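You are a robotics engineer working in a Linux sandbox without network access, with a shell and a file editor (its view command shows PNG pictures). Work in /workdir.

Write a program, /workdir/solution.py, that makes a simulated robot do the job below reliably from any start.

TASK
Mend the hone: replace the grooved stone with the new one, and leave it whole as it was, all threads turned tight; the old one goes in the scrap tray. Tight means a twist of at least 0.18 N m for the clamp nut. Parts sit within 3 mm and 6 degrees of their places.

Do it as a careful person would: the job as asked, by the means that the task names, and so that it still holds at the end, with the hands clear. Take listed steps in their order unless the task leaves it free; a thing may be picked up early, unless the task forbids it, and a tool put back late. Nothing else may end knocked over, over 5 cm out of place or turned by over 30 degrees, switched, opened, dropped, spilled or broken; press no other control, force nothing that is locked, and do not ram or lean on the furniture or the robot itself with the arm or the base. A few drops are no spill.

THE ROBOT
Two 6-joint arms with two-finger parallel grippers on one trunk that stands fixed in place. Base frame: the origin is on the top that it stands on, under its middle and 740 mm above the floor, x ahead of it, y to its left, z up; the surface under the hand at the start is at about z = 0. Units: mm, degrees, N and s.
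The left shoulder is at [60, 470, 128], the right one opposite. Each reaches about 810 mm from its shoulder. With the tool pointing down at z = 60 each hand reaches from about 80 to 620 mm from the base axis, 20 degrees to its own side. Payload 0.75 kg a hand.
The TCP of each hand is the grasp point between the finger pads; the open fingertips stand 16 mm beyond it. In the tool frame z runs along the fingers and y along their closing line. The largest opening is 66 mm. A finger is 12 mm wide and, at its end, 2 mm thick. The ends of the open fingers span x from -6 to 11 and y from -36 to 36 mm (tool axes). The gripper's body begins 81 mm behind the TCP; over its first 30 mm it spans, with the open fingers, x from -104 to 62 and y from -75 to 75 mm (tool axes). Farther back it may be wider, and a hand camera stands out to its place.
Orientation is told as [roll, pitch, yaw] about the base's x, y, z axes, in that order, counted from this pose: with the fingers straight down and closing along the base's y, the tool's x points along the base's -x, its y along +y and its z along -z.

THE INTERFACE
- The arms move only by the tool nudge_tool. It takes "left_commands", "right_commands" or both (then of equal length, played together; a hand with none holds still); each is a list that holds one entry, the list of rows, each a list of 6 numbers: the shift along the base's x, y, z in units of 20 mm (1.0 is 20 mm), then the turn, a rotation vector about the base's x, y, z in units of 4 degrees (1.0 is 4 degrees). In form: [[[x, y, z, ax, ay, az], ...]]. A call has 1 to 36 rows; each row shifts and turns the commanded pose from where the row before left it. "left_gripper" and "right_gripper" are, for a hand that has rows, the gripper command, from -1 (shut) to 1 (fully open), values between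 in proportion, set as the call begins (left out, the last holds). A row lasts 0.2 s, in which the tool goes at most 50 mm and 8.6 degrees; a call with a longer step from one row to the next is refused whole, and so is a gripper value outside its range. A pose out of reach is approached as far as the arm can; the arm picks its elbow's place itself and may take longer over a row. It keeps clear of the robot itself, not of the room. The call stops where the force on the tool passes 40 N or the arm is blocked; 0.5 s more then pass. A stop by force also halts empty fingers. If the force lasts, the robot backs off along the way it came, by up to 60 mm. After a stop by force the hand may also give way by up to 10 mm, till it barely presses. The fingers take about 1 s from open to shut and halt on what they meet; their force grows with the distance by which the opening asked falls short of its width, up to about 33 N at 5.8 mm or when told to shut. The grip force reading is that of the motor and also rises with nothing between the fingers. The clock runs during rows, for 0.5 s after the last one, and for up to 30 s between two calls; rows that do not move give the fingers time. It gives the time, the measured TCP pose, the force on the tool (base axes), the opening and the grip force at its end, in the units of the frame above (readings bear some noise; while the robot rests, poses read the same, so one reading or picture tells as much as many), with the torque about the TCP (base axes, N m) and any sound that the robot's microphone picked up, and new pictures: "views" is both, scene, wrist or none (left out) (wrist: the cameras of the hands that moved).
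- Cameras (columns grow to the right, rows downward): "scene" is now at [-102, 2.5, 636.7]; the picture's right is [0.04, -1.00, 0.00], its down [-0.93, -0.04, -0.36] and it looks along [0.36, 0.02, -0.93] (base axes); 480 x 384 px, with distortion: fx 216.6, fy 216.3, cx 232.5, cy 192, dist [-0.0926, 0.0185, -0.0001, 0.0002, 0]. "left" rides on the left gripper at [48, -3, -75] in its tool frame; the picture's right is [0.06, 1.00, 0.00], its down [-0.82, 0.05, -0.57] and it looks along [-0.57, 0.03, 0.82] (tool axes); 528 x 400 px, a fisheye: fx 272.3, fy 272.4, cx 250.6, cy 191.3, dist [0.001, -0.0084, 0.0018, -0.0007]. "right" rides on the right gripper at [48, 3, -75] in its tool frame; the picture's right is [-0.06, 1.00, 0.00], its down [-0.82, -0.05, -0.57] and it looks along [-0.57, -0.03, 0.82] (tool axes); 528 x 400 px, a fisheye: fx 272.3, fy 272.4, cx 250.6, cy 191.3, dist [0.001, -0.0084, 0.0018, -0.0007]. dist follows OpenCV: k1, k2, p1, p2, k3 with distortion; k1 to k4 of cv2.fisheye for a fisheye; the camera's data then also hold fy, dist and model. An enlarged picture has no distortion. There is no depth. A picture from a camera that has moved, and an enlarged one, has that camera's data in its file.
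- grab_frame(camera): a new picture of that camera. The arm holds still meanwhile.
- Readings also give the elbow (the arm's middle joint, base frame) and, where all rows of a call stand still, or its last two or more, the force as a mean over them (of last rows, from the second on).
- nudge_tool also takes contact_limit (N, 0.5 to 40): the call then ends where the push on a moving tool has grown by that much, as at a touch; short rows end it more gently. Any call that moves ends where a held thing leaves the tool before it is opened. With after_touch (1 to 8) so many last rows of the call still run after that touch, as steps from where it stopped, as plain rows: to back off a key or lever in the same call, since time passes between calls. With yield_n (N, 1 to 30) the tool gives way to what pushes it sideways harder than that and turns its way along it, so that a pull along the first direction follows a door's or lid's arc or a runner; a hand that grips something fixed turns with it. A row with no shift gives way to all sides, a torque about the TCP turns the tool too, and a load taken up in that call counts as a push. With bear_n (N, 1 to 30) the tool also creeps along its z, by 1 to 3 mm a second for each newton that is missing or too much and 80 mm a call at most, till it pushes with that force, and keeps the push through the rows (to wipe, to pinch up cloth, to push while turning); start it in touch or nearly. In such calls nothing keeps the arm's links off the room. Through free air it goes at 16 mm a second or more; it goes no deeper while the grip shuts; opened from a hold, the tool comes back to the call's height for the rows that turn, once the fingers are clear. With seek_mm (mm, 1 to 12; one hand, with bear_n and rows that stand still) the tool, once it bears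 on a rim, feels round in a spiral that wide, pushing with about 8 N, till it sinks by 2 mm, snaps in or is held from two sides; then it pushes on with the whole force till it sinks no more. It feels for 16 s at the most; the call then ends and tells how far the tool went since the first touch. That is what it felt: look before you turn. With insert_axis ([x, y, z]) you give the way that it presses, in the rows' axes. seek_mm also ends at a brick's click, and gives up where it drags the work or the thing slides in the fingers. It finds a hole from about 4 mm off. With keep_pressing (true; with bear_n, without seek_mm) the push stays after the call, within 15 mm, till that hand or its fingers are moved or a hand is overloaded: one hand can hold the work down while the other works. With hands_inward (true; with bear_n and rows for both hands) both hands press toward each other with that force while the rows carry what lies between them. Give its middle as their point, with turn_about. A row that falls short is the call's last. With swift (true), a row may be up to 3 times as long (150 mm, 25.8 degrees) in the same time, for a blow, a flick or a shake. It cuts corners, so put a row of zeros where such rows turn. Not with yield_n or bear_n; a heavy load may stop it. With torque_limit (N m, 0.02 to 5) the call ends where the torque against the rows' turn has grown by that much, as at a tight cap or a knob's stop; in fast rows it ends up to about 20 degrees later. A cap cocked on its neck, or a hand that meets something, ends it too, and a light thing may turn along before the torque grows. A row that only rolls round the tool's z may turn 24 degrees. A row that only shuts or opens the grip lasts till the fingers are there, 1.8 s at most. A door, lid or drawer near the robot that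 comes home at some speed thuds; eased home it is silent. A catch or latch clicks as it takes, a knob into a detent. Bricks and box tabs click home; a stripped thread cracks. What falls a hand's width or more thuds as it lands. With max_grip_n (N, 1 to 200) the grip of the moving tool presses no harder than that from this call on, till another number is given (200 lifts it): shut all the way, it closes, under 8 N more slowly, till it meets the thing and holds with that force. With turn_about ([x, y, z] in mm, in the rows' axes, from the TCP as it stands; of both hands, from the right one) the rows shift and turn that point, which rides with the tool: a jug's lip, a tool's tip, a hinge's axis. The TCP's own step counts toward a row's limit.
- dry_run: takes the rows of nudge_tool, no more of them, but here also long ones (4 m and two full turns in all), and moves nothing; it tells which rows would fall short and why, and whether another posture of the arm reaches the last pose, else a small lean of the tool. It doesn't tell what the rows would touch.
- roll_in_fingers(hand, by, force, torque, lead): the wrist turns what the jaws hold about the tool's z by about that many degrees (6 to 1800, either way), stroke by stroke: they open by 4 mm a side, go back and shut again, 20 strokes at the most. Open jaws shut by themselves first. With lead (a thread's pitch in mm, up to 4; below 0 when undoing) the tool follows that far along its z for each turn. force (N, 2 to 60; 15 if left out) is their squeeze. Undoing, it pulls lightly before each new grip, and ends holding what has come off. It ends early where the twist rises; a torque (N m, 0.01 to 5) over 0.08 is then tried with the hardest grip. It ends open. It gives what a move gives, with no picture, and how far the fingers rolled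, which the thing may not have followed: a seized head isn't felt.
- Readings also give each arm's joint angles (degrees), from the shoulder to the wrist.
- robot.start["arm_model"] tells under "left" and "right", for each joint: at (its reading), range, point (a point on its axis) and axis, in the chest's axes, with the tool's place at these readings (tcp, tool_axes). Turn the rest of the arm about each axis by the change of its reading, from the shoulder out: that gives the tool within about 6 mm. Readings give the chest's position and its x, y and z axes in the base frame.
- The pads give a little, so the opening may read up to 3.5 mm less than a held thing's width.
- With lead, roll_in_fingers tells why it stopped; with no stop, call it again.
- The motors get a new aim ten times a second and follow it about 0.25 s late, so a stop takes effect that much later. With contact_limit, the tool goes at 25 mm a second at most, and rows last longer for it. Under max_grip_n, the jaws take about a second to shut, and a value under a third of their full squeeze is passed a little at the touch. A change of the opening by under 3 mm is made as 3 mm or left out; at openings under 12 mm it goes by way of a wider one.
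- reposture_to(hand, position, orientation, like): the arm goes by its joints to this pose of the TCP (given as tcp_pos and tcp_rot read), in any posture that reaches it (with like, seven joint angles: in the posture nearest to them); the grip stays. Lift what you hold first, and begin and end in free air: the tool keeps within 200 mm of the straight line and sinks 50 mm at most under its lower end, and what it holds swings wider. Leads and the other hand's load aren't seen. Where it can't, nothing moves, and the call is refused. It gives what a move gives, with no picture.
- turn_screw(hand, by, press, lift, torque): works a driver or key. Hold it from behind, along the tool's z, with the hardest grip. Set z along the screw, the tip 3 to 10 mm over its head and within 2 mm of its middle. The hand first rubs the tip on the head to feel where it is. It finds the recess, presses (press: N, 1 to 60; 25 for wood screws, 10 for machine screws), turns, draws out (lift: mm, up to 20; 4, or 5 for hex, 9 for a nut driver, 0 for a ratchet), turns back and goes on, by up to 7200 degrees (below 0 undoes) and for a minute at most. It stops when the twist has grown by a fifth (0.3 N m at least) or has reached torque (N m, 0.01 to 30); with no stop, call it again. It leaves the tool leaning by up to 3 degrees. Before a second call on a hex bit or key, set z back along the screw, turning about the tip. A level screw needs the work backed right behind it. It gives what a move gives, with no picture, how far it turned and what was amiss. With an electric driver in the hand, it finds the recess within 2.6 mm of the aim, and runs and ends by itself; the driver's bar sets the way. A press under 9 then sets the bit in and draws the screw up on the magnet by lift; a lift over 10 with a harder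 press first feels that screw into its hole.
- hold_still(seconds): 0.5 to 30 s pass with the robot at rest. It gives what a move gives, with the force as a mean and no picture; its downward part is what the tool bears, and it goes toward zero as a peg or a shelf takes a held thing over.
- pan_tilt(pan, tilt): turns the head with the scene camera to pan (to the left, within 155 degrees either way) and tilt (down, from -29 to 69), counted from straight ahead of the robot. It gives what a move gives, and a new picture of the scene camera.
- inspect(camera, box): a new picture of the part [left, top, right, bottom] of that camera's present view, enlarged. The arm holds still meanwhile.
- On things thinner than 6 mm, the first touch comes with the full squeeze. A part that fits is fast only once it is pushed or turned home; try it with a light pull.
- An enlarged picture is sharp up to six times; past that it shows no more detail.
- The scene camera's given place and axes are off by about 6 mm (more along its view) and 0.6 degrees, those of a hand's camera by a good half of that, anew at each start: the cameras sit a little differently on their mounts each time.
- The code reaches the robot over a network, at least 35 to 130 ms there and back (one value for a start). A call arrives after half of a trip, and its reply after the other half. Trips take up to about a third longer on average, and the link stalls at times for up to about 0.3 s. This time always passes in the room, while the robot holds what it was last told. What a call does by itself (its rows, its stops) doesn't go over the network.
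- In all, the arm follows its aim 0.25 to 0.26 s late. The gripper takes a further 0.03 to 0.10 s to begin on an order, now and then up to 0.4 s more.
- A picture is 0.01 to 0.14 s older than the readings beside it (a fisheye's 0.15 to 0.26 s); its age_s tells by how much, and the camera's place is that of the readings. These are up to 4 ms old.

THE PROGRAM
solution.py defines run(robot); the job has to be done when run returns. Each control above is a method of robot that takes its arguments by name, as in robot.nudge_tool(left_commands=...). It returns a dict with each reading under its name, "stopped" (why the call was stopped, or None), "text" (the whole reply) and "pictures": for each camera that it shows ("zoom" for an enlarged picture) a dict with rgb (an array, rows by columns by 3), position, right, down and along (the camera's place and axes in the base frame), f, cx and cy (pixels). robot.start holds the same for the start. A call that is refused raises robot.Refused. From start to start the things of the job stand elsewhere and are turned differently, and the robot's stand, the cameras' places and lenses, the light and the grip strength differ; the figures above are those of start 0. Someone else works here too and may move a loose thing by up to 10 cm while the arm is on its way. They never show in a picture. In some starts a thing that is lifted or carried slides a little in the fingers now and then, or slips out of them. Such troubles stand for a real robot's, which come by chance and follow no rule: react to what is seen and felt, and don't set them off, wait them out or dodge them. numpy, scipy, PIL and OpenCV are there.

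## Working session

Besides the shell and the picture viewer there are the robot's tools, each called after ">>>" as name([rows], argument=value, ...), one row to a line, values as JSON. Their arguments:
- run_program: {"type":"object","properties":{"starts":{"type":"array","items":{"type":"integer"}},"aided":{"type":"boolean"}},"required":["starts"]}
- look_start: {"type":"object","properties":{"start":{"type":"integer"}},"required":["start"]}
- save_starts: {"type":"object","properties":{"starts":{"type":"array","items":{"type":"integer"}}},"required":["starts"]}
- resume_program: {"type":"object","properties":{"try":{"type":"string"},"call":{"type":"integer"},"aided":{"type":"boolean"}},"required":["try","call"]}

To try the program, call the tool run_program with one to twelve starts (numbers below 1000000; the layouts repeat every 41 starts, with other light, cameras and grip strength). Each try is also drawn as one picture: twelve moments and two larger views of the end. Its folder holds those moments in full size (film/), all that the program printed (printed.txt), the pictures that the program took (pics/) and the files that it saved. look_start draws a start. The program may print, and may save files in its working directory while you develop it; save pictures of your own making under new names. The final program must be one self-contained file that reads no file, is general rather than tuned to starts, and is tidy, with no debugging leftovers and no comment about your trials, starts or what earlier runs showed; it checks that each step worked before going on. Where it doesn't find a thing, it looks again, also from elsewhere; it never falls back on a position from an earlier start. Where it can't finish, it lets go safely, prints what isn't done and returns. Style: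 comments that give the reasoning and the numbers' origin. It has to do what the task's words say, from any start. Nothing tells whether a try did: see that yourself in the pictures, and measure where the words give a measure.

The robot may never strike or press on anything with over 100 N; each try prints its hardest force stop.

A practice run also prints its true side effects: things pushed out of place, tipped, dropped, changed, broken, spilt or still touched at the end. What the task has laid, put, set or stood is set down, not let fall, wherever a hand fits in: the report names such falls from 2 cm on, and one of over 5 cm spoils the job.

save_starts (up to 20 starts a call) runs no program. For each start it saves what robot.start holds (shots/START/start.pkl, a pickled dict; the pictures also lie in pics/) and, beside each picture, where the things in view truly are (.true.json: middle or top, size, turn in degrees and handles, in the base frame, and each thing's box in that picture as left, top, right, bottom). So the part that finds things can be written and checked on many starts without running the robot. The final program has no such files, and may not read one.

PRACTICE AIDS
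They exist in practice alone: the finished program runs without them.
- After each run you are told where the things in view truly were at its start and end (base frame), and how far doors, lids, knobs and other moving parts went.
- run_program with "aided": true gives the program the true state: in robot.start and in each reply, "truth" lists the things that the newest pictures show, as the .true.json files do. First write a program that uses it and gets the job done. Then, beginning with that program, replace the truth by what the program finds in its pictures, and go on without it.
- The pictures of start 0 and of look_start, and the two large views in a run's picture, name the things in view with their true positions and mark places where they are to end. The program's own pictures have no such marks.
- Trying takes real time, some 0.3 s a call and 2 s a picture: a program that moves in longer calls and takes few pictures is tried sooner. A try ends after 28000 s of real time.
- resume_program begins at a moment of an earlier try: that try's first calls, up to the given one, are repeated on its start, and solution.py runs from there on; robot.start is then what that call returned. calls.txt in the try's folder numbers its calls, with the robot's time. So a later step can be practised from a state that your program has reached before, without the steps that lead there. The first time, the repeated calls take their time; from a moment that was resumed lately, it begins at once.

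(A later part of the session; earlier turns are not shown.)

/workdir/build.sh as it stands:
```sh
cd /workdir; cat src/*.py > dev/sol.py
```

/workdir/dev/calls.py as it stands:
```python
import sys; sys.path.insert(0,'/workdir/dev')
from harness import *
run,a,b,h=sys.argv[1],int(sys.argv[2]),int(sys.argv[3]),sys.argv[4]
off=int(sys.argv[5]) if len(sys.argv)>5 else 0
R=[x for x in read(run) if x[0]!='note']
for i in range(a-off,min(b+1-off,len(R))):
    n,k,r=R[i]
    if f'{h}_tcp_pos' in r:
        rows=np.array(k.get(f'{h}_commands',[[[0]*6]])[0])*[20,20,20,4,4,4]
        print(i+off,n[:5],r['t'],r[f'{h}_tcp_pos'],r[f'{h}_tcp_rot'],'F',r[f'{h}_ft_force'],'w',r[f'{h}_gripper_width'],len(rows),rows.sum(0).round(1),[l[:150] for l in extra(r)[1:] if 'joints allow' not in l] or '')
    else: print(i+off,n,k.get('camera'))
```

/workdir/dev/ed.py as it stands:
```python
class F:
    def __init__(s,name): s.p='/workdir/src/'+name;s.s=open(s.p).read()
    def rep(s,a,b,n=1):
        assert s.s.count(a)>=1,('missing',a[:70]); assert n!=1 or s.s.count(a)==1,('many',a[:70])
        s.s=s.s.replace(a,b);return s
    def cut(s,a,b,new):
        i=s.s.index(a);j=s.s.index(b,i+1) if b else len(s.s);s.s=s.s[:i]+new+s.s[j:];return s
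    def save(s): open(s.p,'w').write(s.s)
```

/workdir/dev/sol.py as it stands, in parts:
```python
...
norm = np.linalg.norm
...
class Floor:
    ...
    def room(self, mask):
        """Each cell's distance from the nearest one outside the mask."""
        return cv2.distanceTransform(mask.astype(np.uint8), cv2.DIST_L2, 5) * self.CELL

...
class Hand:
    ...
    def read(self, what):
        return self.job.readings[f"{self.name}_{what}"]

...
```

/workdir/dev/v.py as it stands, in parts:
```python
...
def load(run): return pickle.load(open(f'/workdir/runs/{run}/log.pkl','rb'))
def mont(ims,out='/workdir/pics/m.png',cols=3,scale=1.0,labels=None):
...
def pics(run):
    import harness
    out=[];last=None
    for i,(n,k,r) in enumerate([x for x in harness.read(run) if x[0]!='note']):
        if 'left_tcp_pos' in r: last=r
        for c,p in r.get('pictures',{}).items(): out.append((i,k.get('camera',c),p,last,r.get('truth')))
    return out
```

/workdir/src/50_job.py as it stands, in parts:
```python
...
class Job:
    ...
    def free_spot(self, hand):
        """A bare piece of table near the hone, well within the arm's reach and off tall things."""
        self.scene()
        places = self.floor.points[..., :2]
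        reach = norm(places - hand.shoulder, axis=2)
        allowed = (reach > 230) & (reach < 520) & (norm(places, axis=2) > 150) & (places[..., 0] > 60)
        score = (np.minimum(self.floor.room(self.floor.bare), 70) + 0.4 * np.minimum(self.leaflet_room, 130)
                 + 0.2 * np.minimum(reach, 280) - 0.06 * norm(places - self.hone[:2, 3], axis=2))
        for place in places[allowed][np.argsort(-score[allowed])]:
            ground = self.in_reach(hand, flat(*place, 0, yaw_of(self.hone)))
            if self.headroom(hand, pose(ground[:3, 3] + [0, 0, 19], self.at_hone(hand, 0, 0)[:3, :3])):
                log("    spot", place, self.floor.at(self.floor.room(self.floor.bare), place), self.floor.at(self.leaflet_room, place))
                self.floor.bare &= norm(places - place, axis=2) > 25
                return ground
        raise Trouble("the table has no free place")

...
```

View /workdir/runs/039_start27/film.png

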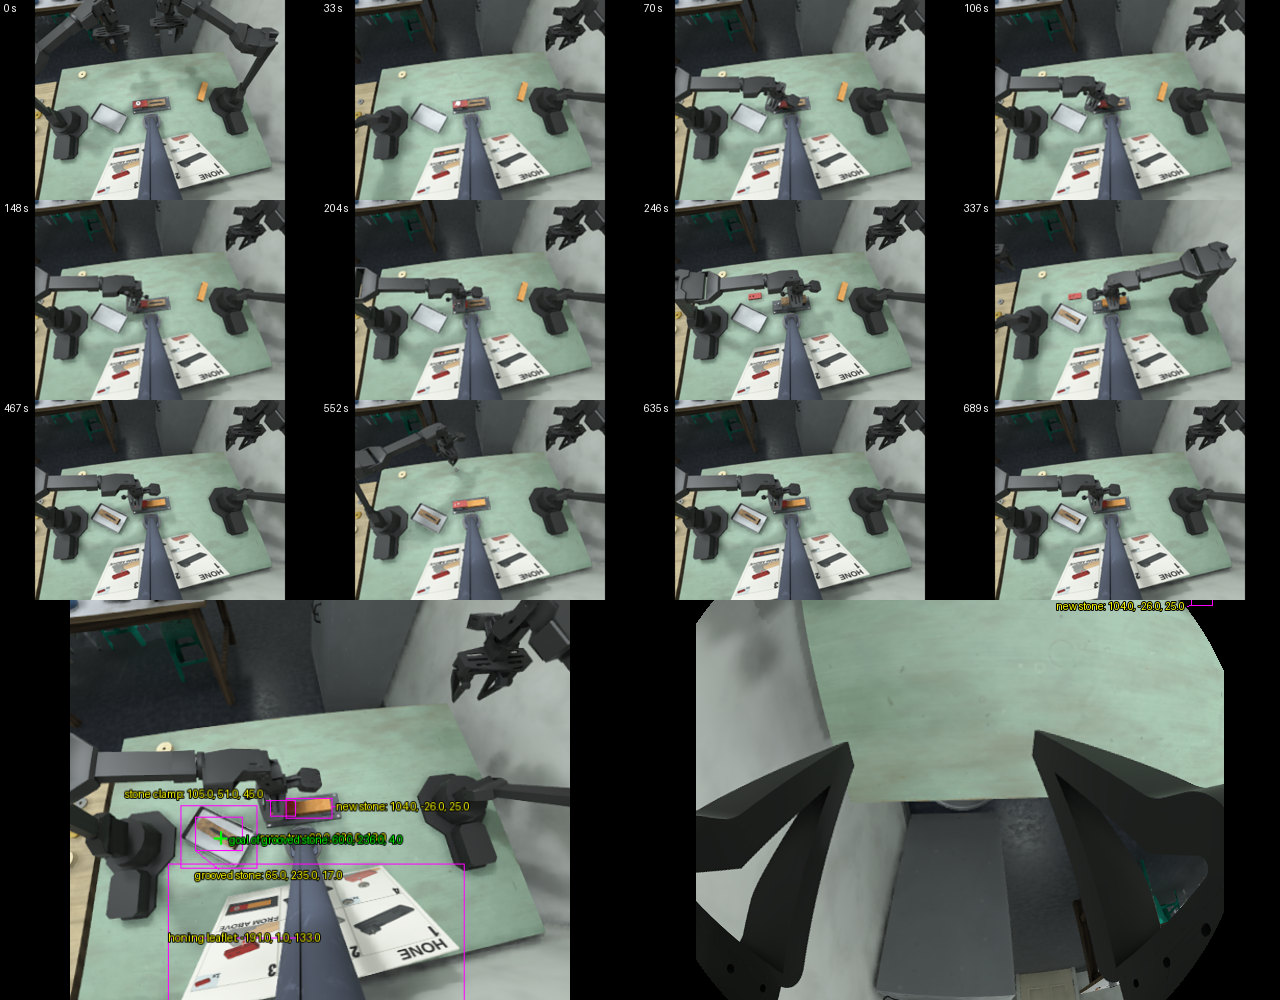

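```bash
cd /workdir && cat dev/v.py; ls runs/039_start27/pics | sed -n '20,70p' | tr '\n' ' '; grep -n "fit " runs/039_start27/log.txt | awk '$1 ~ /:(12[0-9]|27[0-9]|28[0-9]|29[0-9])$/' | cut -c1-100
```

```text
import pickle,sys,numpy as np,cv2
def load(run): return pickle.load(open(f'/workdir/runs/{run}/log.pkl','rb'))
def mont(ims,out='/workdir/pics/m.png',cols=3,scale=1.0,labels=None):
    ims=[cv2.resize(np.ascontiguousarray(i),None,fx=scale,fy=scale,interpolation=cv2.INTER_AREA if scale<1 else cv2.INTER_CUBIC) for i in ims]
    w=max(i.shape[1] for i in ims);h=max(i.shape[0] for i in ims)
    rows=(len(ims)+cols-1)//cols
    W=np.zeros((h*rows,w*cols,3),np.uint8)
    for k,i in enumerate(ims):
        if i.ndim==2: i=np.dstack([i]*3)
        y,x=h*(k//cols),w*(k%cols)
        W[y:y+i.shape[0],x:x+i.shape[1]]=i
        cv2.putText(W,str(labels[k] if labels else k),(x+3,y+14),0,.5,(255,255,0),1)
    cv2.imwrite(out,W[...,::-1])
def pics(run):
    import harness
    out=[];last=None
    for i,(n,k,r) in enumerate([x for x in harness.read(run) if x[0]!='note']):
        if 'left_tcp_pos' in r: last=r
        for c,p in r.get('pictures',{}).items(): out.append((i,k.get('camera',c),p,last,r.get('truth')))
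    return out
025_left.png 026_left.json 026_left.png 028_left.json 028_left.png 030_left.json 030_left.png 040_zoom.json 040_zoom.png 046_zoom.json 046_zoom.png 057_zoom.json 057_zoom.png 064_zoom.json 064_zoom.png 078_zoom.json 078_zoom.png 090_zoom.json 090_zoom.png 096_zoom.json 096_zoom.png 105_zoom.json 105_zoom.png 112_zoom.json 112_zoom.png 123_zoom.json 123_zoom.png 138_zoom.json 138_zoom.png 147_zoom.json 147_zoom.png 149_zoom.json 149_zoom.png 152_scene.json 152_scene.png 161_left.json 161_left.png 163_left.json 163_left.png 165_left.json 165_left.png 173_zoom.json 173_zoom.png 174_scene.json 174_scene.png 176_zoom.json 176_zoom.png 190_left.json 190_left.png 197_left.json 197_left.png 49:121     fit 0.85 [ 0.1 -0.3 -0.6 -0.   0.3 -0. ]
52:123     fit 0.88 [-0.2 -0.3 -0.  -0.   0.1  0. ]
130:270     fit 0.79 [-0.9  0.5 -0.   0.  -0.  -0. ]
133:272     fit 0.83 [ 0.7  0.7 -0.   0.  -0.  -0. ]
135:276     fit 0.85 [-0.2  1.4 -1.8 -0.  -0.   0. ]
137:283     fit 0.25 [ -1.4  -0.4  -7.4  -0.  -14.1  -0. ]
138:283     fit 0.24 [ -5.7  -0.9 -10.5   0.4   4.3  -0.2]
140:291     fit 0.24 [ -2.1  -0.4  -7.7  -0.  -14.5  -0. ]
141:291     fit 0.07 [-3.7  1.1 -4.9  4.6 -3.7 -4.3]
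144:297     fit 0.32 [-2.4 -0.2 -2.8 -0.  -3.6  0. ]
145:297     fit 0.39 [-0.5 -0.  -3.1  0.1 -3.3  0. ]
```

```bash
cd /workdir/dev && cat > t.py <<'EOF'
from v import *
P=[p for p in pics('039_start27') if p[0] in (123,134,276,283,291,297)]
mont([p[2]['rgb'] for p in P],labels=[p[0] for p in P],scale=0.8)
for p in P: print(p[0],p[2]['rgb'].shape,[t for t in p[4] if t['name']=='clamp nut'])
EOF
python3 t.py; python3 calls.py 039_start27 123 134 left
```

```text
123 (528, 528, 3) [{'name': 'clamp nut', 'centre': [105.0, 59.0, 72.0], 'size': [26.0, 26.0, 14.0], 'yaw': -90.0, 'tilt': 0, 'foot_top_z': [65.0, 79.0]}]
134 (400, 528, 3) [{'name': 'clamp nut', 'centre': [218.0, 28.0, 7.0], 'size': [26.0, 26.0, 14.0], 'yaw': 52.0, 'tilt': 180, 'foot_top_z': [0.0, 14.0]}]
276 (400, 528, 3) [{'name': 'clamp nut', 'centre': [218.0, 28.0, 7.0], 'size': [26.0, 26.0, 14.0], 'yaw': 52.0, 'tilt': 180, 'foot_top_z': [0.0, 14.0]}]
283 (528, 528, 3) [{'name': 'clamp nut', 'centre': [218.0, 26.0, 91.0], 'size': [26.0, 26.0, 14.0], 'yaw': 51.0, 'tilt': 180, 'foot_top_z': [84.0, 98.0]}]
291 (528, 528, 3) [{'name': 'clamp nut', 'centre': [105.0, 57.0, 76.0], 'size': [26.0, 26.0, 14.0], 'yaw': 41.0, 'tilt': 179, 'foot_top_z': [69.0, 83.0]}]
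297 (528, 528, 3) [{'name': 'clamp nut', 'centre': [304.0, 48.0, 46.0], 'size': [26.0, 26.0, 14.0], 'yaw': 71.0, 'tilt': 179, 'foot_top_z': [39.0, 53.0]}]
123 inspect left
124 nudge 181.3 [107.0, 60.9, 103.9] [-0.5, -0.3, 74.4] F [0.1, -1.2, -0.1] w 24.2 8 [ 0.1  0.5 20.1 -0.1 -0.1  0.1] 
125 nudge 183.5 [107.1, 60.9, 104.0] [0.6, 0.1, -89.9] F [0.1, 0.9, -0.7] w 24.2 8 [   0.     0.     0.     2.    -3.3 -165. ] 
126 grab_frame scene
127 nudge 185.8 [214.0, 14.4, 101.2] [0.3, 0.5, -75.7] F [-0.1, -1.2, 1.1] w 0.0 12 [115.7 -51.2 -46.    0.3   0.1  15.6] ['stopped in row 6 (left hand): the held thing left the tool; the commanded pose is now the measured one']
128 repos 186.6 [214.1, 14.6, 98.3] [0.3, 0.9, -75.7] F [-0.5, -1.1, 0.9] w 0.0 1 [0 0 0 0 0 0] 
129 repos 187.3 [214.0, 15.1, 95.2] [0.3, 1.2, -75.7] F [0.6, -0.1, 0.5] w 0.0 1 [0 0 0 0 0 0] 
130 nudge 188.7 [214.4, 15.1, 95.2] [0.4, 1.2, -75.7] F [0.8, -1.6, -0.2] w 0.0 4 [ 0.9 -2.4  8.3 -1.2 -0.4  0. ] 
131 nudge 190.0 [214.3, 15.0, 95.3] [0.4, 1.2, -75.7] F [0.4, 0.2, 0.2] w 38.0 1 [0. 0. 0. 0. 0. 0.] 
132 nudge 191.4 [215.5, 13.4, 101.5] [0.5, 1.1, -75.7] F [0.4, -3.0, 0.8] w 38.0 4 [ 0.2 -0.   6.   0.  -0.1  0. ] 
133 nudge 193.3 [207.2, 38.9, 113.2] [0.4, 0.5, -75.7] F [0.8, -2.2, 0.1] w 66.0 7 [-6.9 24.5 11.9 -0.6 -0.1 -0. ] 
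134 grab_frame left
```

View /workdir/pics/m.png

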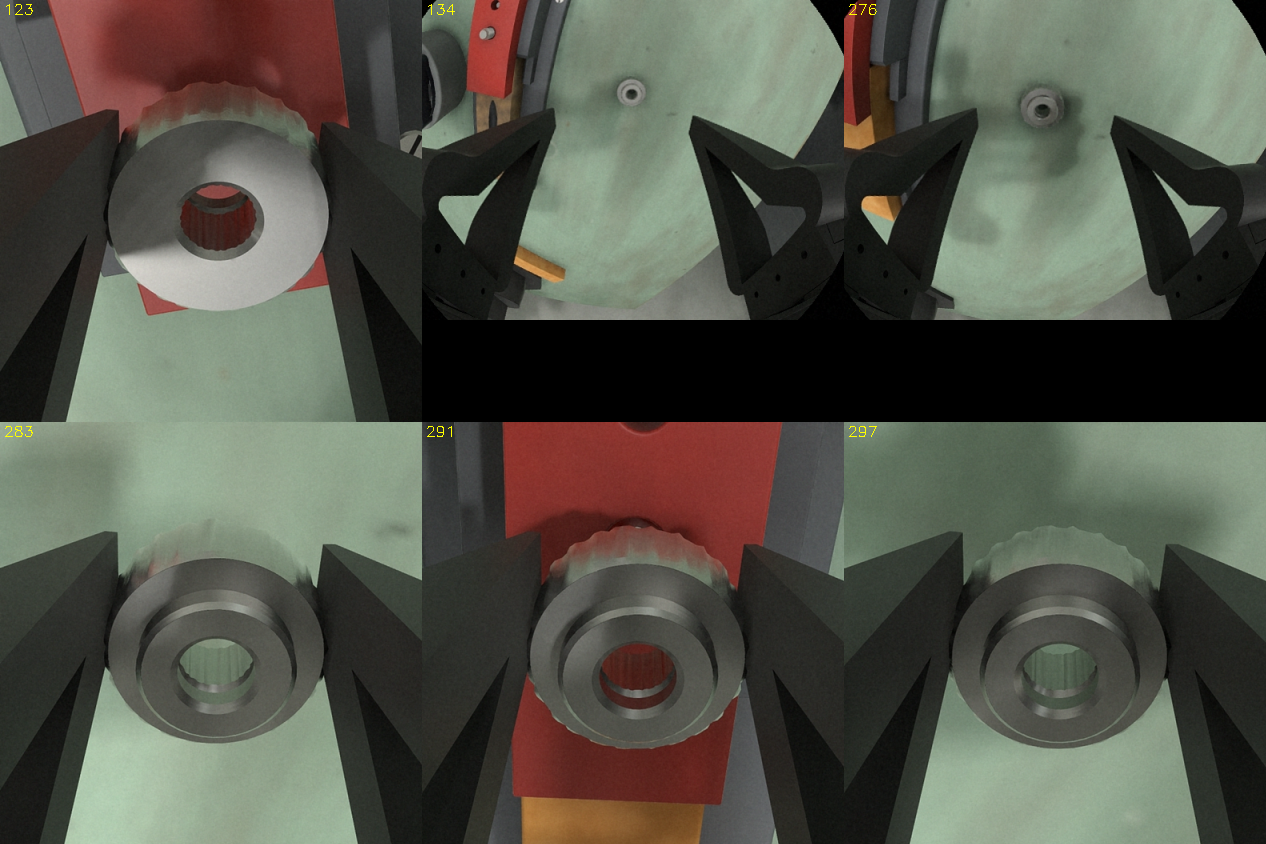

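```bash
cd /workdir/dev && cat > moved.py <<'EOF'
import sys,harness,numpy as np
# lists the calls at which a thing was first seen at a new place
for run in sys.argv[2:]:
    last=None;li=0
    for i,(n,k,r) in enumerate([x for x in harness.read(run) if x[0]!='note']):
        for t in r.get('truth') or []:
            if sys.argv[1] in t['name']:
                c=np.r_[t['centre'],t['yaw'],t.get('tilt',0)]
                if last is None or np.abs(c-last).max()>1.5: print(run,li,'->',i,c,t['size'] if last is None else '');last=c
                li=i
EOF
python3 moved.py leaflet 039_start29 039_start23 039_start0 039_start14 039_start21; grep -h "== state\|spot" ../runs/039_start29/log.txt ../runs/039_start23/log.txt
```

```text
039_start29 0 -> 0 [316. -65. 133. -86.   0.] [420.0, 193.0, 265.0]
039_start29 121 -> 122 [332. -71. 133. -82.   0.] 
039_start29 284 -> 285 [331. -69. 133. -82.   0.] 
039_start23 0 -> 0 [345. -57. 133. -87.   0.] [420.0, 193.0, 265.0]
039_start23 116 -> 117 [349. -59. 133. -85.   0.] 
039_start23 128 -> 129 [333. -33. 133. -88.   0.] 
039_start0 0 -> 0 [316. -89. 133. -90.   0.] [420.0, 193.0, 265.0]
039_start14 0 -> 0 [341. 145. 133. -86.   0.] [420.0, 193.0, 265.0]
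039_start21 0 -> 0 [401. 100. 133. -80.   0.] [420.0, 193.0, 265.0]
24 == state 24 t 43.3 0 find the things
121     spot [ 465. -495.] 70.0 132.95349
134 == state 134 t 214.1 1 take the nut off
149     spot [ 170. -215.] 69.92249 55.0
162 == state 162 t 263.2 2 take the clamp off
198 == state 198 t 327.3 3 scrap the grooved stone
232 == state 232 t 397.3 4 lay the new stone in
268 == state 268 t 459.0 5 put the clamp on
390 == state 390 t 661.2 6 screw the nut on
439 == state 439 t 722.0 7 tighten the nut
24 == state 24 t 43.3 0 find the things
96     spot [125. -95.] 50.0 129.92249
108 == state 108 t 181.1 1 take the nut off
116     spot [ 465. -465.] 72.90699 130.9845
128 == state 128 t 216.3 2 take the clamp off
159 == state 159 t 275.1 3 scrap the grooved stone
186 == state 186 t 322.2 4 lay the new stone in
227 == state 227 t 395.7 5 put the clamp on
319 == state 319 t 556.3 6 screw the nut on
372 == state 372 t 622.5 7 tighten the nut
```

```bash
cd /workdir/dev && cat > t.py <<'EOF'
from v import *
import pickle,sys
sys.modules['drive']=None
from sol import *
ims=[]
for run,i,n in (('039_start29',121,134),('039_start23',116,128)):
    p=[p for p in pics(run) if p[0]==i][0]
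    ims.append(p[2]['rgb'])
    job=pickle.load(open(f'/workdir/runs/{run}/state_{n}.pkl','rb'))
    f=job.floor
    im=np.dstack([f.bare*200,np.clip(job.leaflet_room,0,200),(job.leaflet_room==0)*255]).astype(np.uint8)
    ims.append(cv2.resize(im.transpose(1,0,2)[::-1,::-1],None,fx=2.4,fy=2.4,interpolation=cv2.INTER_NEAREST))
mont(ims,cols=2,scale=1.2)
EOF
python3 t.py
```

```text
(no output)
```

View /workdir/pics/m.png

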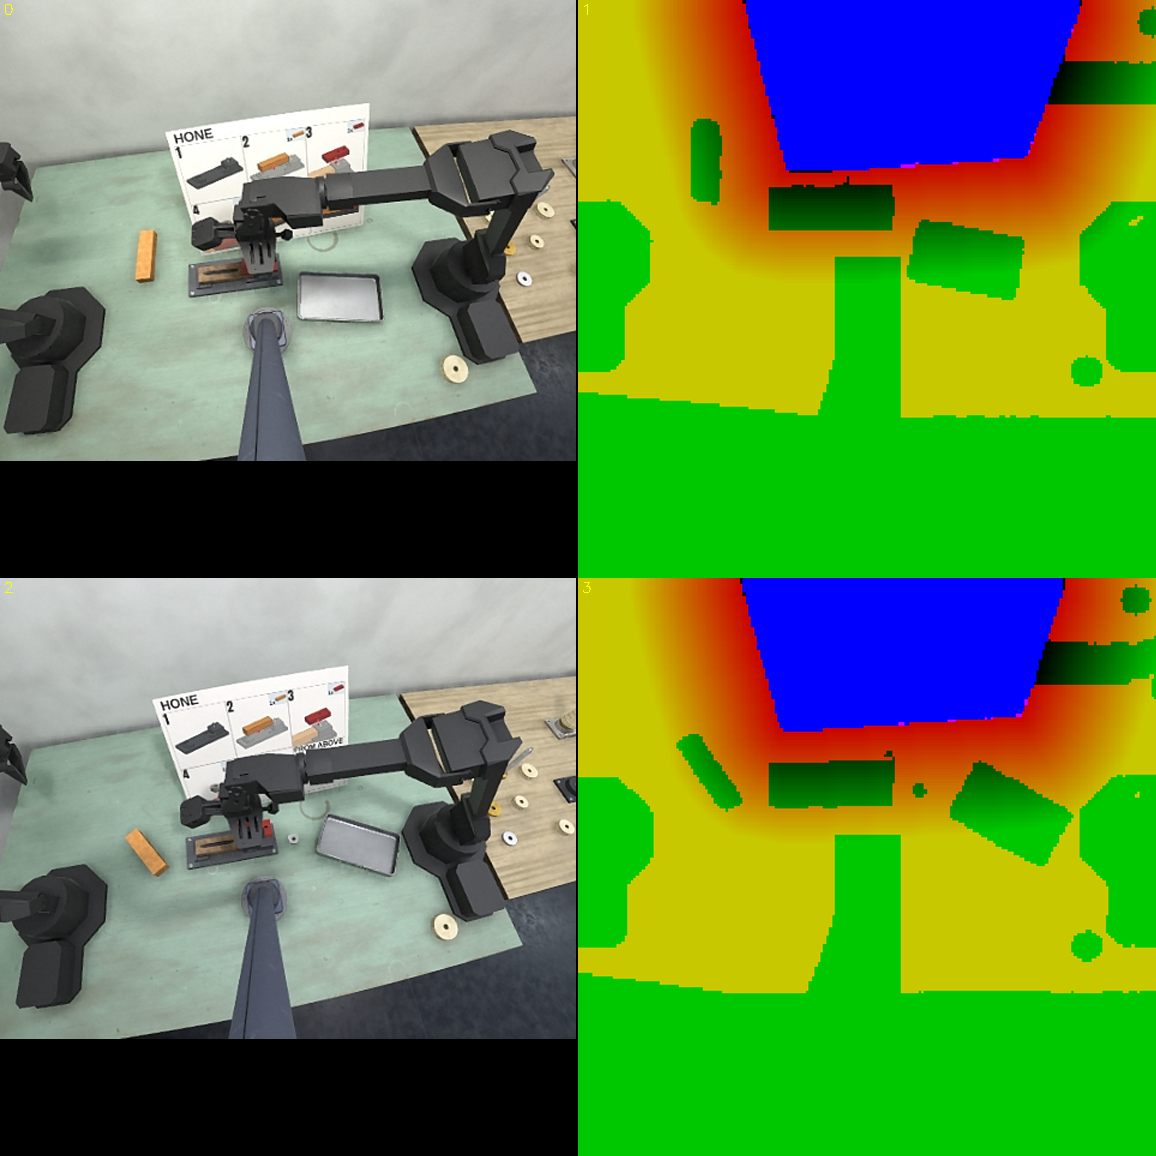

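```bash
cd /workdir/dev && cat > e1.py <<'EOF'
from ed import F
f=F('50_job.py')
f.rep('''        allowed = (reach > 230) & (reach < 520) & (norm(places, axis=2) > 150) & (places[..., 0] > 60)
        score = (np.minimum(self.floor.room(self.floor.bare), 70) + 0.4 * np.minimum(self.leaflet_room, 130)
                 + 0.2 * np.minimum(reach, 280) - 0.06 * norm(places - self.hone[:2, 3], axis=2))
''','''        way = norm(places - self.hone[:2, 3], axis=2)
        allowed = (reach > 220) & (reach < 520) & (way < 320) & (norm(places, axis=2) > 150) & (places[..., 0] > 40)
        score = (np.minimum(self.floor.room(self.floor.bare), 70) + 0.4 * np.minimum(self.leaflet_room, 130)
                 + 0.2 * np.minimum(reach, 280) - 0.08 * way)
''')
f.save()
EOF
python3 e1.py && cd .. && sh build.sh
```

```text
(no output)
```

>>> run_program(starts=[111,105,112,119,116,117,118,120,121,122,106,107], aided=true)

```text
start 111: the program ran to its end; ended at 707 s after 429 calls; force stops 0; side effects: none; picture: runs/040_start111/film.png
truly, at the start (base frame, mm): new stone middle [221.0, 273.0, 13.0], turned 180.0 degrees; stone clamp middle [145.0, -1.0, 45.0], turned -90.0 degrees; clamp nut middle [145.0, -9.0, 59.0], turned -90.0 degrees; grooved stone middle [145.0, 75.0, 25.0], turned -90.0 degrees; tray top [56.0, -171.0, 4.0], turned -101.0 degrees; honing leaflet middle [316.0, -65.0, 133.0], turned -86.0 degrees; scrap tray middle [56.0, -171.0, 13.0], turned -101.0 degrees
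truly, at the end (base frame, mm): new stone middle [145.0, 74.0, 25.0], turned 90.0 degrees; stone clamp middle [144.0, -1.0, 45.0], turned -88.0 degrees; clamp nut middle [145.0, -9.0, 59.0], turned -99.0 degrees; grooved stone middle [67.0, -173.0, 17.0], turned -101.0 degrees; tray top [56.0, -171.0, 4.0], turned -101.0 degrees; middling rawhide disc middle [205.0, -650.0, 7.0], turned -90.0 degrees; wide brass plate middle [115.0, -650.0, 4.0], turned -90.0 degrees; steel spacer middle [25.0, -650.0, 4.0], turned -90.0 degrees; honing leaflet middle [316.0, -65.0, 133.0], turned -86.0 degrees; scrap tray middle [56.0, -171.0, 13.0], turned -101.0 degrees; smallest rawhide disc middle [115.0, -740.0, 7.0], turned -90.0 degrees

start 105: the program ran to its end; ended at 839 s after 509 calls; force stops 0; side effects: hn new is still touched; picture: runs/040_start105/film.png
truly, at the start (base frame, mm): new stone middle [164.0, 267.0, 13.0], turned -145.0 degrees; stone clamp middle [145.0, -1.0, 45.0], turned -90.0 degrees; clamp nut middle [145.0, -9.0, 59.0], turned -90.0 degrees; grooved stone middle [145.0, 75.0, 25.0], turned -90.0 degrees; tray top [88.0, -245.0, 4.0], turned -120.0 degrees; honing leaflet middle [345.0, -57.0, 133.0], turned -87.0 degrees; scrap tray middle [88.0, -245.0, 13.0], turned -120.0 degrees
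truly, at the end (base frame, mm): new stone middle [139.0, 62.0, 39.0], turned -95.0 degrees; stone clamp middle [62.0, -117.0, 7.0], turned -98.0 degrees; clamp nut middle [138.0, -97.0, 7.0], turned 149.0 degrees; grooved stone middle [98.0, -246.0, 17.0], turned -126.0 degrees; tray top [90.0, -247.0, 4.0], turned -121.0 degrees; honing leaflet middle [347.0, -57.0, 133.0], turned -87.0 degrees; scrap tray middle [90.0, -247.0, 13.0], turned -121.0 degrees; middling rawhide disc middle [205.0, -650.0, 7.0], turned -90.0 degrees; wide brass plate middle [115.0, -650.0, 4.0], turned -90.0 degrees; steel spacer middle [25.0, -650.0, 4.0], turned -90.0 degrees; smallest rawhide disc middle [115.0, -740.0, 7.0], turned -90.0 degrees
take the clamp off: the clamp finds no flat place to lie 120
take the clamp off: the clamp finds no flat place to lie 131
take the clamp off: the clamp finds no flat place to lie 141
take the clamp off: the clamp finds no flat place to lie 151
  [184] stopped: stopped in row 8 (right hand): the held thing left the tool; the commanded pose is now the measured one
scrap the grooved stone: the right arm was stopped (stopped in row 8 (right hand): the held thing left the tool; the commanded pose is now the measured one) 185
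lay the new stone in: the new stone stops 14 mm short of its seat 292
lay the new stone in: the new stone stops 14 mm short of its seat 340
lay the new stone in: the new stone stops 14 mm short of its seat 391
lay the new stone in: the new stone stops 14 mm short of its seat 456
lay the new stone in: the new stone stops 14 mm short of its seat 506
GAVE UP lay the new stone in

start 112: the program ran to its end; ended at 591 s after 380 calls; force stops 0; side effects: none; picture: runs/040_start112/film.png
truly, at the start (base frame, mm): new stone middle [104.0, 289.0, 13.0], turned 32.0 degrees; stone clamp middle [145.0, -1.0, 45.0], turned -90.0 degrees; clamp nut middle [145.0, -9.0, 59.0], turned -90.0 degrees; grooved stone middle [145.0, 75.0, 25.0], turned -90.0 degrees; tray top [114.0, -231.0, 4.0], turned -68.0 degrees; honing leaflet middle [426.0, 6.0, 133.0], turned -80.0 degrees; scrap tray middle [114.0, -231.0, 13.0], turned -68.0 degrees
truly, at the end (base frame, mm): new stone middle [146.0, 74.0, 25.0], turned 90.0 degrees; stone clamp middle [145.0, -1.0, 45.0], turned -90.0 degrees; clamp nut middle [145.0, -9.0, 59.0], turned 116.0 degrees; grooved stone middle [119.0, -226.0, 17.0], turned -66.0 degrees; tray top [114.0, -231.0, 4.0], turned -68.0 degrees; middling rawhide disc middle [205.0, -650.0, 7.0], turned -90.0 degrees; scrap tray middle [114.0, -231.0, 13.0], turned -68.0 degrees; wide brass plate middle [115.0, -650.0, 4.0], turned -90.0 degrees; steel spacer middle [25.0, -650.0, 4.0], turned -90.0 degrees; smallest rawhide disc middle [115.0, -740.0, 7.0], turned -90.0 degrees

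start 119: the program ran to its end; ended at 663 s after 437 calls; force stops 0; side effects: none; picture: runs/040_start119/film.png
truly, at the start (base frame, mm): new stone middle [147.0, 311.0, 13.0], turned -18.0 degrees; stone clamp middle [145.0, -1.0, 45.0], turned -90.0 degrees; clamp nut middle [145.0, -9.0, 59.0], turned -90.0 degrees; grooved stone middle [145.0, 75.0, 25.0], turned -90.0 degrees; tray top [172.0, -220.0, 4.0], turned -69.0 degrees; honing leaflet middle [429.0, 129.0, 133.0], turned -92.0 degrees; scrap tray middle [172.0, -220.0, 13.0], turned -69.0 degrees
truly, at the end (base frame, mm): new stone middle [146.0, 74.0, 25.0], turned -90.0 degrees; stone clamp middle [146.0, -1.0, 45.0], turned -91.0 degrees; clamp nut middle [145.0, -9.0, 59.0], turned -13.0 degrees; grooved stone middle [189.0, -220.0, 17.0], turned -80.0 degrees; tray top [172.0, -220.0, 4.0], turned -69.0 degrees; scrap tray middle [172.0, -220.0, 13.0], turned -69.0 degrees; middling rawhide disc middle [205.0, -650.0, 7.0], turned -90.0 degrees; wide brass plate middle [115.0, -650.0, 4.0], turned -90.0 degrees; honing leaflet middle [429.0, 129.0, 133.0], turned -92.0 degrees; steel spacer middle [25.0, -650.0, 4.0], turned -90.0 degrees; smallest rawhide disc middle [115.0, -740.0, 7.0], turned -90.0 degrees

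start 116: the program ran to its end; ended at 571 s after 349 calls; force stops 0; side effects: none; picture: runs/040_start116/film.png
truly, at the start (base frame, mm): new stone middle [-3.0, 203.0, 13.0], turned -120.0 degrees; stone clamp middle [145.0, -1.0, 45.0], turned -90.0 degrees; clamp nut middle [145.0, -9.0, 59.0], turned -90.0 degrees; grooved stone middle [145.0, 75.0, 25.0], turned -90.0 degrees; tray top [206.0, -232.0, 4.0], turned -70.0 degrees; honing leaflet middle [399.0, 138.0, 133.0], turned -78.0 degrees; scrap tray middle [206.0, -232.0, 13.0], turned -70.0 degrees
truly, at the end (base frame, mm): new stone middle [146.0, 74.0, 25.0], turned -90.0 degrees; stone clamp middle [145.0, 0.0, 45.0], turned -90.0 degrees; clamp nut middle [145.0, -9.0, 59.0], turned 140.0 degrees; grooved stone middle [209.0, -238.0, 17.0], turned -71.0 degrees; tray top [206.0, -232.0, 4.0], turned -70.0 degrees; scrap tray middle [206.0, -232.0, 13.0], turned -70.0 degrees; middling rawhide disc middle [205.0, -650.0, 7.0], turned -90.0 degrees; wide brass plate middle [115.0, -650.0, 4.0], turned -90.0 degrees; honing leaflet middle [399.0, 138.0, 133.0], turned -78.0 degrees; steel spacer middle [25.0, -650.0, 4.0], turned -90.0 degrees; smallest rawhide disc middle [115.0, -740.0, 7.0], turned -90.0 degrees

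start 117: the program ran to its end; ended at 544 s after 308 calls; force stops 0; side effects: none; picture: runs/040_start117/film.png
truly, at the start (base frame, mm): new stone middle [20.0, 231.0, 13.0], turned 150.0 degrees; stone clamp middle [145.0, -1.0, 45.0], turned -90.0 degrees; clamp nut middle [145.0, -9.0, 59.0], turned -90.0 degrees; grooved stone middle [145.0, 75.0, 25.0], turned -90.0 degrees; tray top [209.0, -215.0, 4.0], turned -61.0 degrees; honing leaflet middle [401.0, 183.0, 133.0], turned -90.0 degrees; scrap tray middle [209.0, -215.0, 13.0], turned -61.0 degrees
truly, at the end (base frame, mm): new stone middle [145.0, 76.0, 25.0], turned 90.0 degrees; stone clamp middle [145.0, -1.0, 45.0], turned -90.0 degrees; clamp nut middle [39.0, -149.0, 13.0], turned 107.0 degrees; grooved stone middle [217.0, -216.0, 17.0], turned -61.0 degrees; tray top [209.0, -215.0, 4.0], turned -61.0 degrees; scrap tray middle [209.0, -215.0, 13.0], turned -61.0 degrees; honing leaflet middle [401.0, 183.0, 133.0], turned -90.0 degrees; largest rawhide disc middle [-135.0, -380.0, 7.0], turned -79.0 degrees; middling rawhide disc middle [205.0, -650.0, 7.0], turned -90.0 degrees
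  [257] stopped: stopped in row 10 (right hand): the held thing left the tool; the commanded pose is now the measured one
screw the nut on: the right arm was stopped (stopped in row 10 (right hand): the held thing left the tool; the commanded pose is now the measured one) 258
screw the nut on: the nut is not to be found 270
screw the nut on: the nut is not to be found 283
screw the nut on: the nut is not to be found 294
screw the nut on: the nut is not to be found 305
GAVE UP screw the nut on

start 118: the program ran to its end; ended at 575 s after 355 calls; force stops 0; side effects: none; picture: runs/040_start118/film.png
truly, at the start (base frame, mm): new stone middle [244.0, 138.0, 13.0], turned -67.0 degrees; stone clamp middle [145.0, -1.0, 45.0], turned -90.0 degrees; clamp nut middle [145.0, -9.0, 59.0], turned -90.0 degrees; grooved stone middle [145.0, 75.0, 25.0], turned -90.0 degrees; tray top [75.0, -218.0, 4.0], turned -75.0 degrees; honing leaflet middle [460.0, 97.0, 133.0], turned -92.0 degrees; scrap tray middle [75.0, -218.0, 13.0], turned -75.0 degrees
truly, at the end (base frame, mm): new stone middle [145.0, 75.0, 25.0], turned -90.0 degrees; stone clamp middle [145.0, 0.0, 45.0], turned -90.0 degrees; clamp nut middle [145.0, -9.0, 59.0], turned 118.0 degrees; grooved stone middle [71.0, -220.0, 17.0], turned -74.0 degrees; tray top [75.0, -218.0, 4.0], turned -75.0 degrees; middling rawhide disc middle [205.0, -650.0, 7.0], turned -90.0 degrees; wide brass plate middle [115.0, -650.0, 4.0], turned -90.0 degrees; scrap tray middle [75.0, -218.0, 13.0], turned -75.0 degrees; steel spacer middle [25.0, -650.0, 4.0], turned -90.0 degrees; smallest rawhide disc middle [115.0, -740.0, 7.0], turned -90.0 degrees; honing leaflet middle [460.0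, 97.0, 133.0], turned -92.0 degrees

start 120: the program ran to its end; ended at 681 s after 444 calls; force stops 0; side effects: none; picture: runs/040_start120/film.png
truly, at the start (base frame, mm): new stone middle [159.0, 203.0, 13.0], turned -12.0 degrees; stone clamp middle [145.0, -1.0, 45.0], turned -90.0 degrees; clamp nut middle [145.0, -9.0, 59.0], turned -90.0 degrees; grooved stone middle [145.0, 75.0, 25.0], turned -90.0 degrees; tray top [27.0, -189.0, 4.0], turned -80.0 degrees; honing leaflet middle [373.0, -33.0, 133.0], turned -89.0 degrees; scrap tray middle [27.0, -189.0, 13.0], turned -80.0 degrees
truly, at the end (base frame, mm): new stone middle [146.0, 75.0, 25.0], turned -90.0 degrees; stone clamp middle [145.0, 0.0, 45.0], turned -90.0 degrees; clamp nut middle [145.0, -9.0, 59.0], turned 142.0 degrees; grooved stone middle [18.0, -189.0, 17.0], turned -72.0 degrees; tray top [27.0, -189.0, 4.0], turned -80.0 degrees; middling rawhide disc middle [205.0, -650.0, 7.0], turned -90.0 degrees; wide brass plate middle [115.0, -650.0, 4.0], turned -90.0 degrees; steel spacer middle [25.0, -650.0, 4.0], turned -90.0 degrees; scrap tray middle [27.0, -189.0, 13.0], turned -80.0 degrees; smallest rawhide disc middle [115.0, -740.0, 7.0], turned -90.0 degrees
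screw the nut on: the nut misses the stud 263
screw the nut on: the thread does not catch 317

start 121: the program ran to its end; ended at 690 s after 426 calls; force stops 0; side effects: none; picture: runs/040_start121/film.png
truly, at the start (base frame, mm): new stone middle [228.0, 293.0, 13.0], turned 15.0 degrees; stone clamp middle [145.0, -1.0, 45.0], turned -90.0 degrees; clamp nut middle [145.0, -9.0, 59.0], turned -90.0 degrees; grooved stone middle [145.0, 75.0, 25.0], turned -90.0 degrees; tray top [115.0, -182.0, 4.0], turned -89.0 degrees; honing leaflet middle [405.0, 33.0, 133.0], turned -90.0 degrees; scrap tray middle [115.0, -182.0, 13.0], turned -89.0 degrees
truly, at the end (base frame, mm): new stone middle [146.0, 76.0, 25.0], turned -90.0 degrees; stone clamp middle [146.0, -1.0, 45.0], turned -92.0 degrees; clamp nut middle [145.0, -9.0, 59.0], turned 126.0 degrees; grooved stone middle [127.0, -179.0, 17.0], turned -95.0 degrees; tray top [115.0, -182.0, 4.0], turned -89.0 degrees; middling rawhide disc middle [205.0, -650.0, 7.0], turned -90.0 degrees; wide brass plate middle [115.0, -650.0, 4.0], turned -90.0 degrees; scrap tray middle [115.0, -182.0, 13.0], turned -89.0 degrees; steel spacer middle [25.0, -650.0, 4.0], turned -90.0 degrees; smallest rawhide disc middle [115.0, -740.0, 7.0], turned -90.0 degrees
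  [169] stopped: stopped in row 14 (left hand): the held thing left the tool; the commanded pose is now the measured one
lay the new stone in: the left arm was stopped (stopped in row 14 (left hand): the held thing left the tool; the commanded pose is now the measured one) 170

start 122: the program ran to its end; ended at 635 s after 413 calls; force stops 0; side effects: none; picture: runs/040_start122/film.png
truly, at the start (base frame, mm): new stone middle [180.0, 177.0, 13.0], turned -71.0 degrees; stone clamp middle [95.0, -51.0, 45.0], turned -90.0 degrees; clamp nut middle [95.0, -59.0, 59.0], turned -90.0 degrees; grooved stone middle [95.0, 25.0, 25.0], turned -90.0 degrees; tray top [180.0, -239.0, 4.0], turned -106.0 degrees; honing leaflet middle [407.0, -73.0, 133.0], turned -90.0 degrees; scrap tray middle [180.0, -239.0, 13.0], turned -106.0 degrees
truly, at the end (base frame, mm): new stone middle [96.0, 24.0, 25.0], turned -90.0 degrees; stone clamp middle [95.0, -51.0, 45.0], turned -90.0 degrees; clamp nut middle [95.0, -59.0, 59.0], turned 30.0 degrees; grooved stone middle [176.0, -241.0, 17.0], turned -103.0 degrees; tray top [180.0, -239.0, 4.0], turned -106.0 degrees; scrap tray middle [180.0, -239.0, 13.0], turned -106.0 degrees; middling rawhide disc middle [155.0, -700.0, 7.0], turned -90.0 degrees; wide brass plate middle [65.0, -700.0, 4.0], turned -90.0 degrees; honing leaflet middle [407.0, -73.0, 133.0], turned -90.0 degrees

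start 106: the program ran to its end; ended at 737 s after 465 calls; force stops 0; side effects: none; picture: runs/040_start106/film.png
truly, at the start (base frame, mm): new stone middle [293.0, 338.0, 13.0], turned 173.0 degrees; stone clamp middle [145.0, -1.0, 45.0], turned -90.0 degrees; clamp nut middle [145.0, -9.0, 59.0], turned -90.0 degrees; grooved stone middle [145.0, 75.0, 25.0], turned -90.0 degrees; tray top [139.0, -203.0, 4.0], turned -72.0 degrees; honing leaflet middle [374.0, 38.0, 133.0], turned -86.0 degrees; scrap tray middle [139.0, -203.0, 13.0], turned -72.0 degrees
truly, at the end (base frame, mm): new stone middle [145.0, 75.0, 25.0], turned 90.0 degrees; stone clamp middle [145.0, 0.0, 45.0], turned -90.0 degrees; clamp nut middle [145.0, -9.0, 59.0], turned 109.0 degrees; grooved stone middle [137.0, -199.0, 17.0], turned -69.0 degrees; tray top [139.0, -203.0, 4.0], turned -72.0 degrees; middling rawhide disc middle [205.0, -650.0, 7.0], turned -90.0 degrees; wide brass plate middle [115.0, -650.0, 4.0], turned -90.0 degrees; scrap tray middle [139.0, -203.0, 13.0], turned -72.0 degrees; steel spacer middle [25.0, -650.0, 4.0], turned -90.0 degrees; smallest rawhide disc middle [115.0, -740.0, 7.0], turned -90.0 degrees; honing leaflet middle [374.0, 38.0, 133.0], turned -86.0 degrees
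take the clamp off: the clamp finds no flat place to lie 125
  [185] stopped: stopped in row 23 (left hand): the held thing left the tool; the commanded pose is now the measured one
lay the new stone in: the left arm was stopped (stopped in row 23 (left hand): the held thing left the tool; the commanded pose is now the measured one) 186
  [281] stopped: stopped in row 7 (right hand): the held thing left the tool; the commanded pose is now the measured one
screw the nut on: the right arm was stopped (stopped in row 7 (right hand): the held thing left the tool; the commanded pose is now the measured one) 282
screw the nut on: the thread does not catch 325

start 107: the program ran to its end; ended at 678 s after 473 calls; force stops 2, the hardest at 59 N; side effects: none; picture: runs/040_start107/film.png
truly, at the start (base frame, mm): new stone middle [199.0, 336.0, 13.0], turned 149.0 degrees; stone clamp middle [95.0, -1.0, 45.0], turned -90.0 degrees; clamp nut middle [95.0, -9.0, 59.0], turned -90.0 degrees; grooved stone middle [95.0, 75.0, 25.0], turned -90.0 degrees; tray top [111.0, -214.0, 4.0], turned -83.0 degrees; honing leaflet middle [405.0, 160.0, 133.0], turned -90.0 degrees; scrap tray middle [111.0, -214.0, 13.0], turned -83.0 degrees
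truly, at the end (base frame, mm): new stone middle [94.0, 74.0, 25.0], turned 90.0 degrees; stone clamp middle [95.0, 0.0, 45.0], turned -90.0 degrees; clamp nut middle [95.0, -9.0, 59.0], turned 30.0 degrees; grooved stone middle [108.0, -209.0, 17.0], turned -89.0 degrees; tray top [111.0, -214.0, 4.0], turned -83.0 degrees; middling rawhide disc middle [155.0, -650.0, 7.0], turned -90.0 degrees; honing leaflet middle [405.0, 160.0, 133.0], turned -90.0 degrees; scrap tray middle [111.0, -214.0, 13.0], turned -83.0 degrees; wide brass plate middle [65.0, -650.0, 4.0], turned -90.0 degrees; steel spacer middle [-25.0, -650.0, 4.0], turned -90.0 degrees; smallest rawhide disc middle [65.0, -740.0, 7.0], turned -90.0 degrees
  [212] stopped: stopped in row 5 (left hand): the force on the tool passed its limit at 56 N (the readings are from after the stop); the commanded pose is now the measured one
lay the new stone in: the left arm was stopped (stopped in row 5 (left hand): the force on the tool passed its limit at 56 N (the readings are from after the stop); the commanded pose is now the measured one) 213
  [228] stopped: stopped in row 5 (left hand): the force on the tool passed its limit at 59 N (the readings are from after the stop); the commanded pose is now the measured one
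lay the new stone in: the left arm was stopped (stopped in row 5 (left hand): the force on the tool passed its limit at 59 N (the readings are from after the stop); the commanded pose is now the measured one) 229
```

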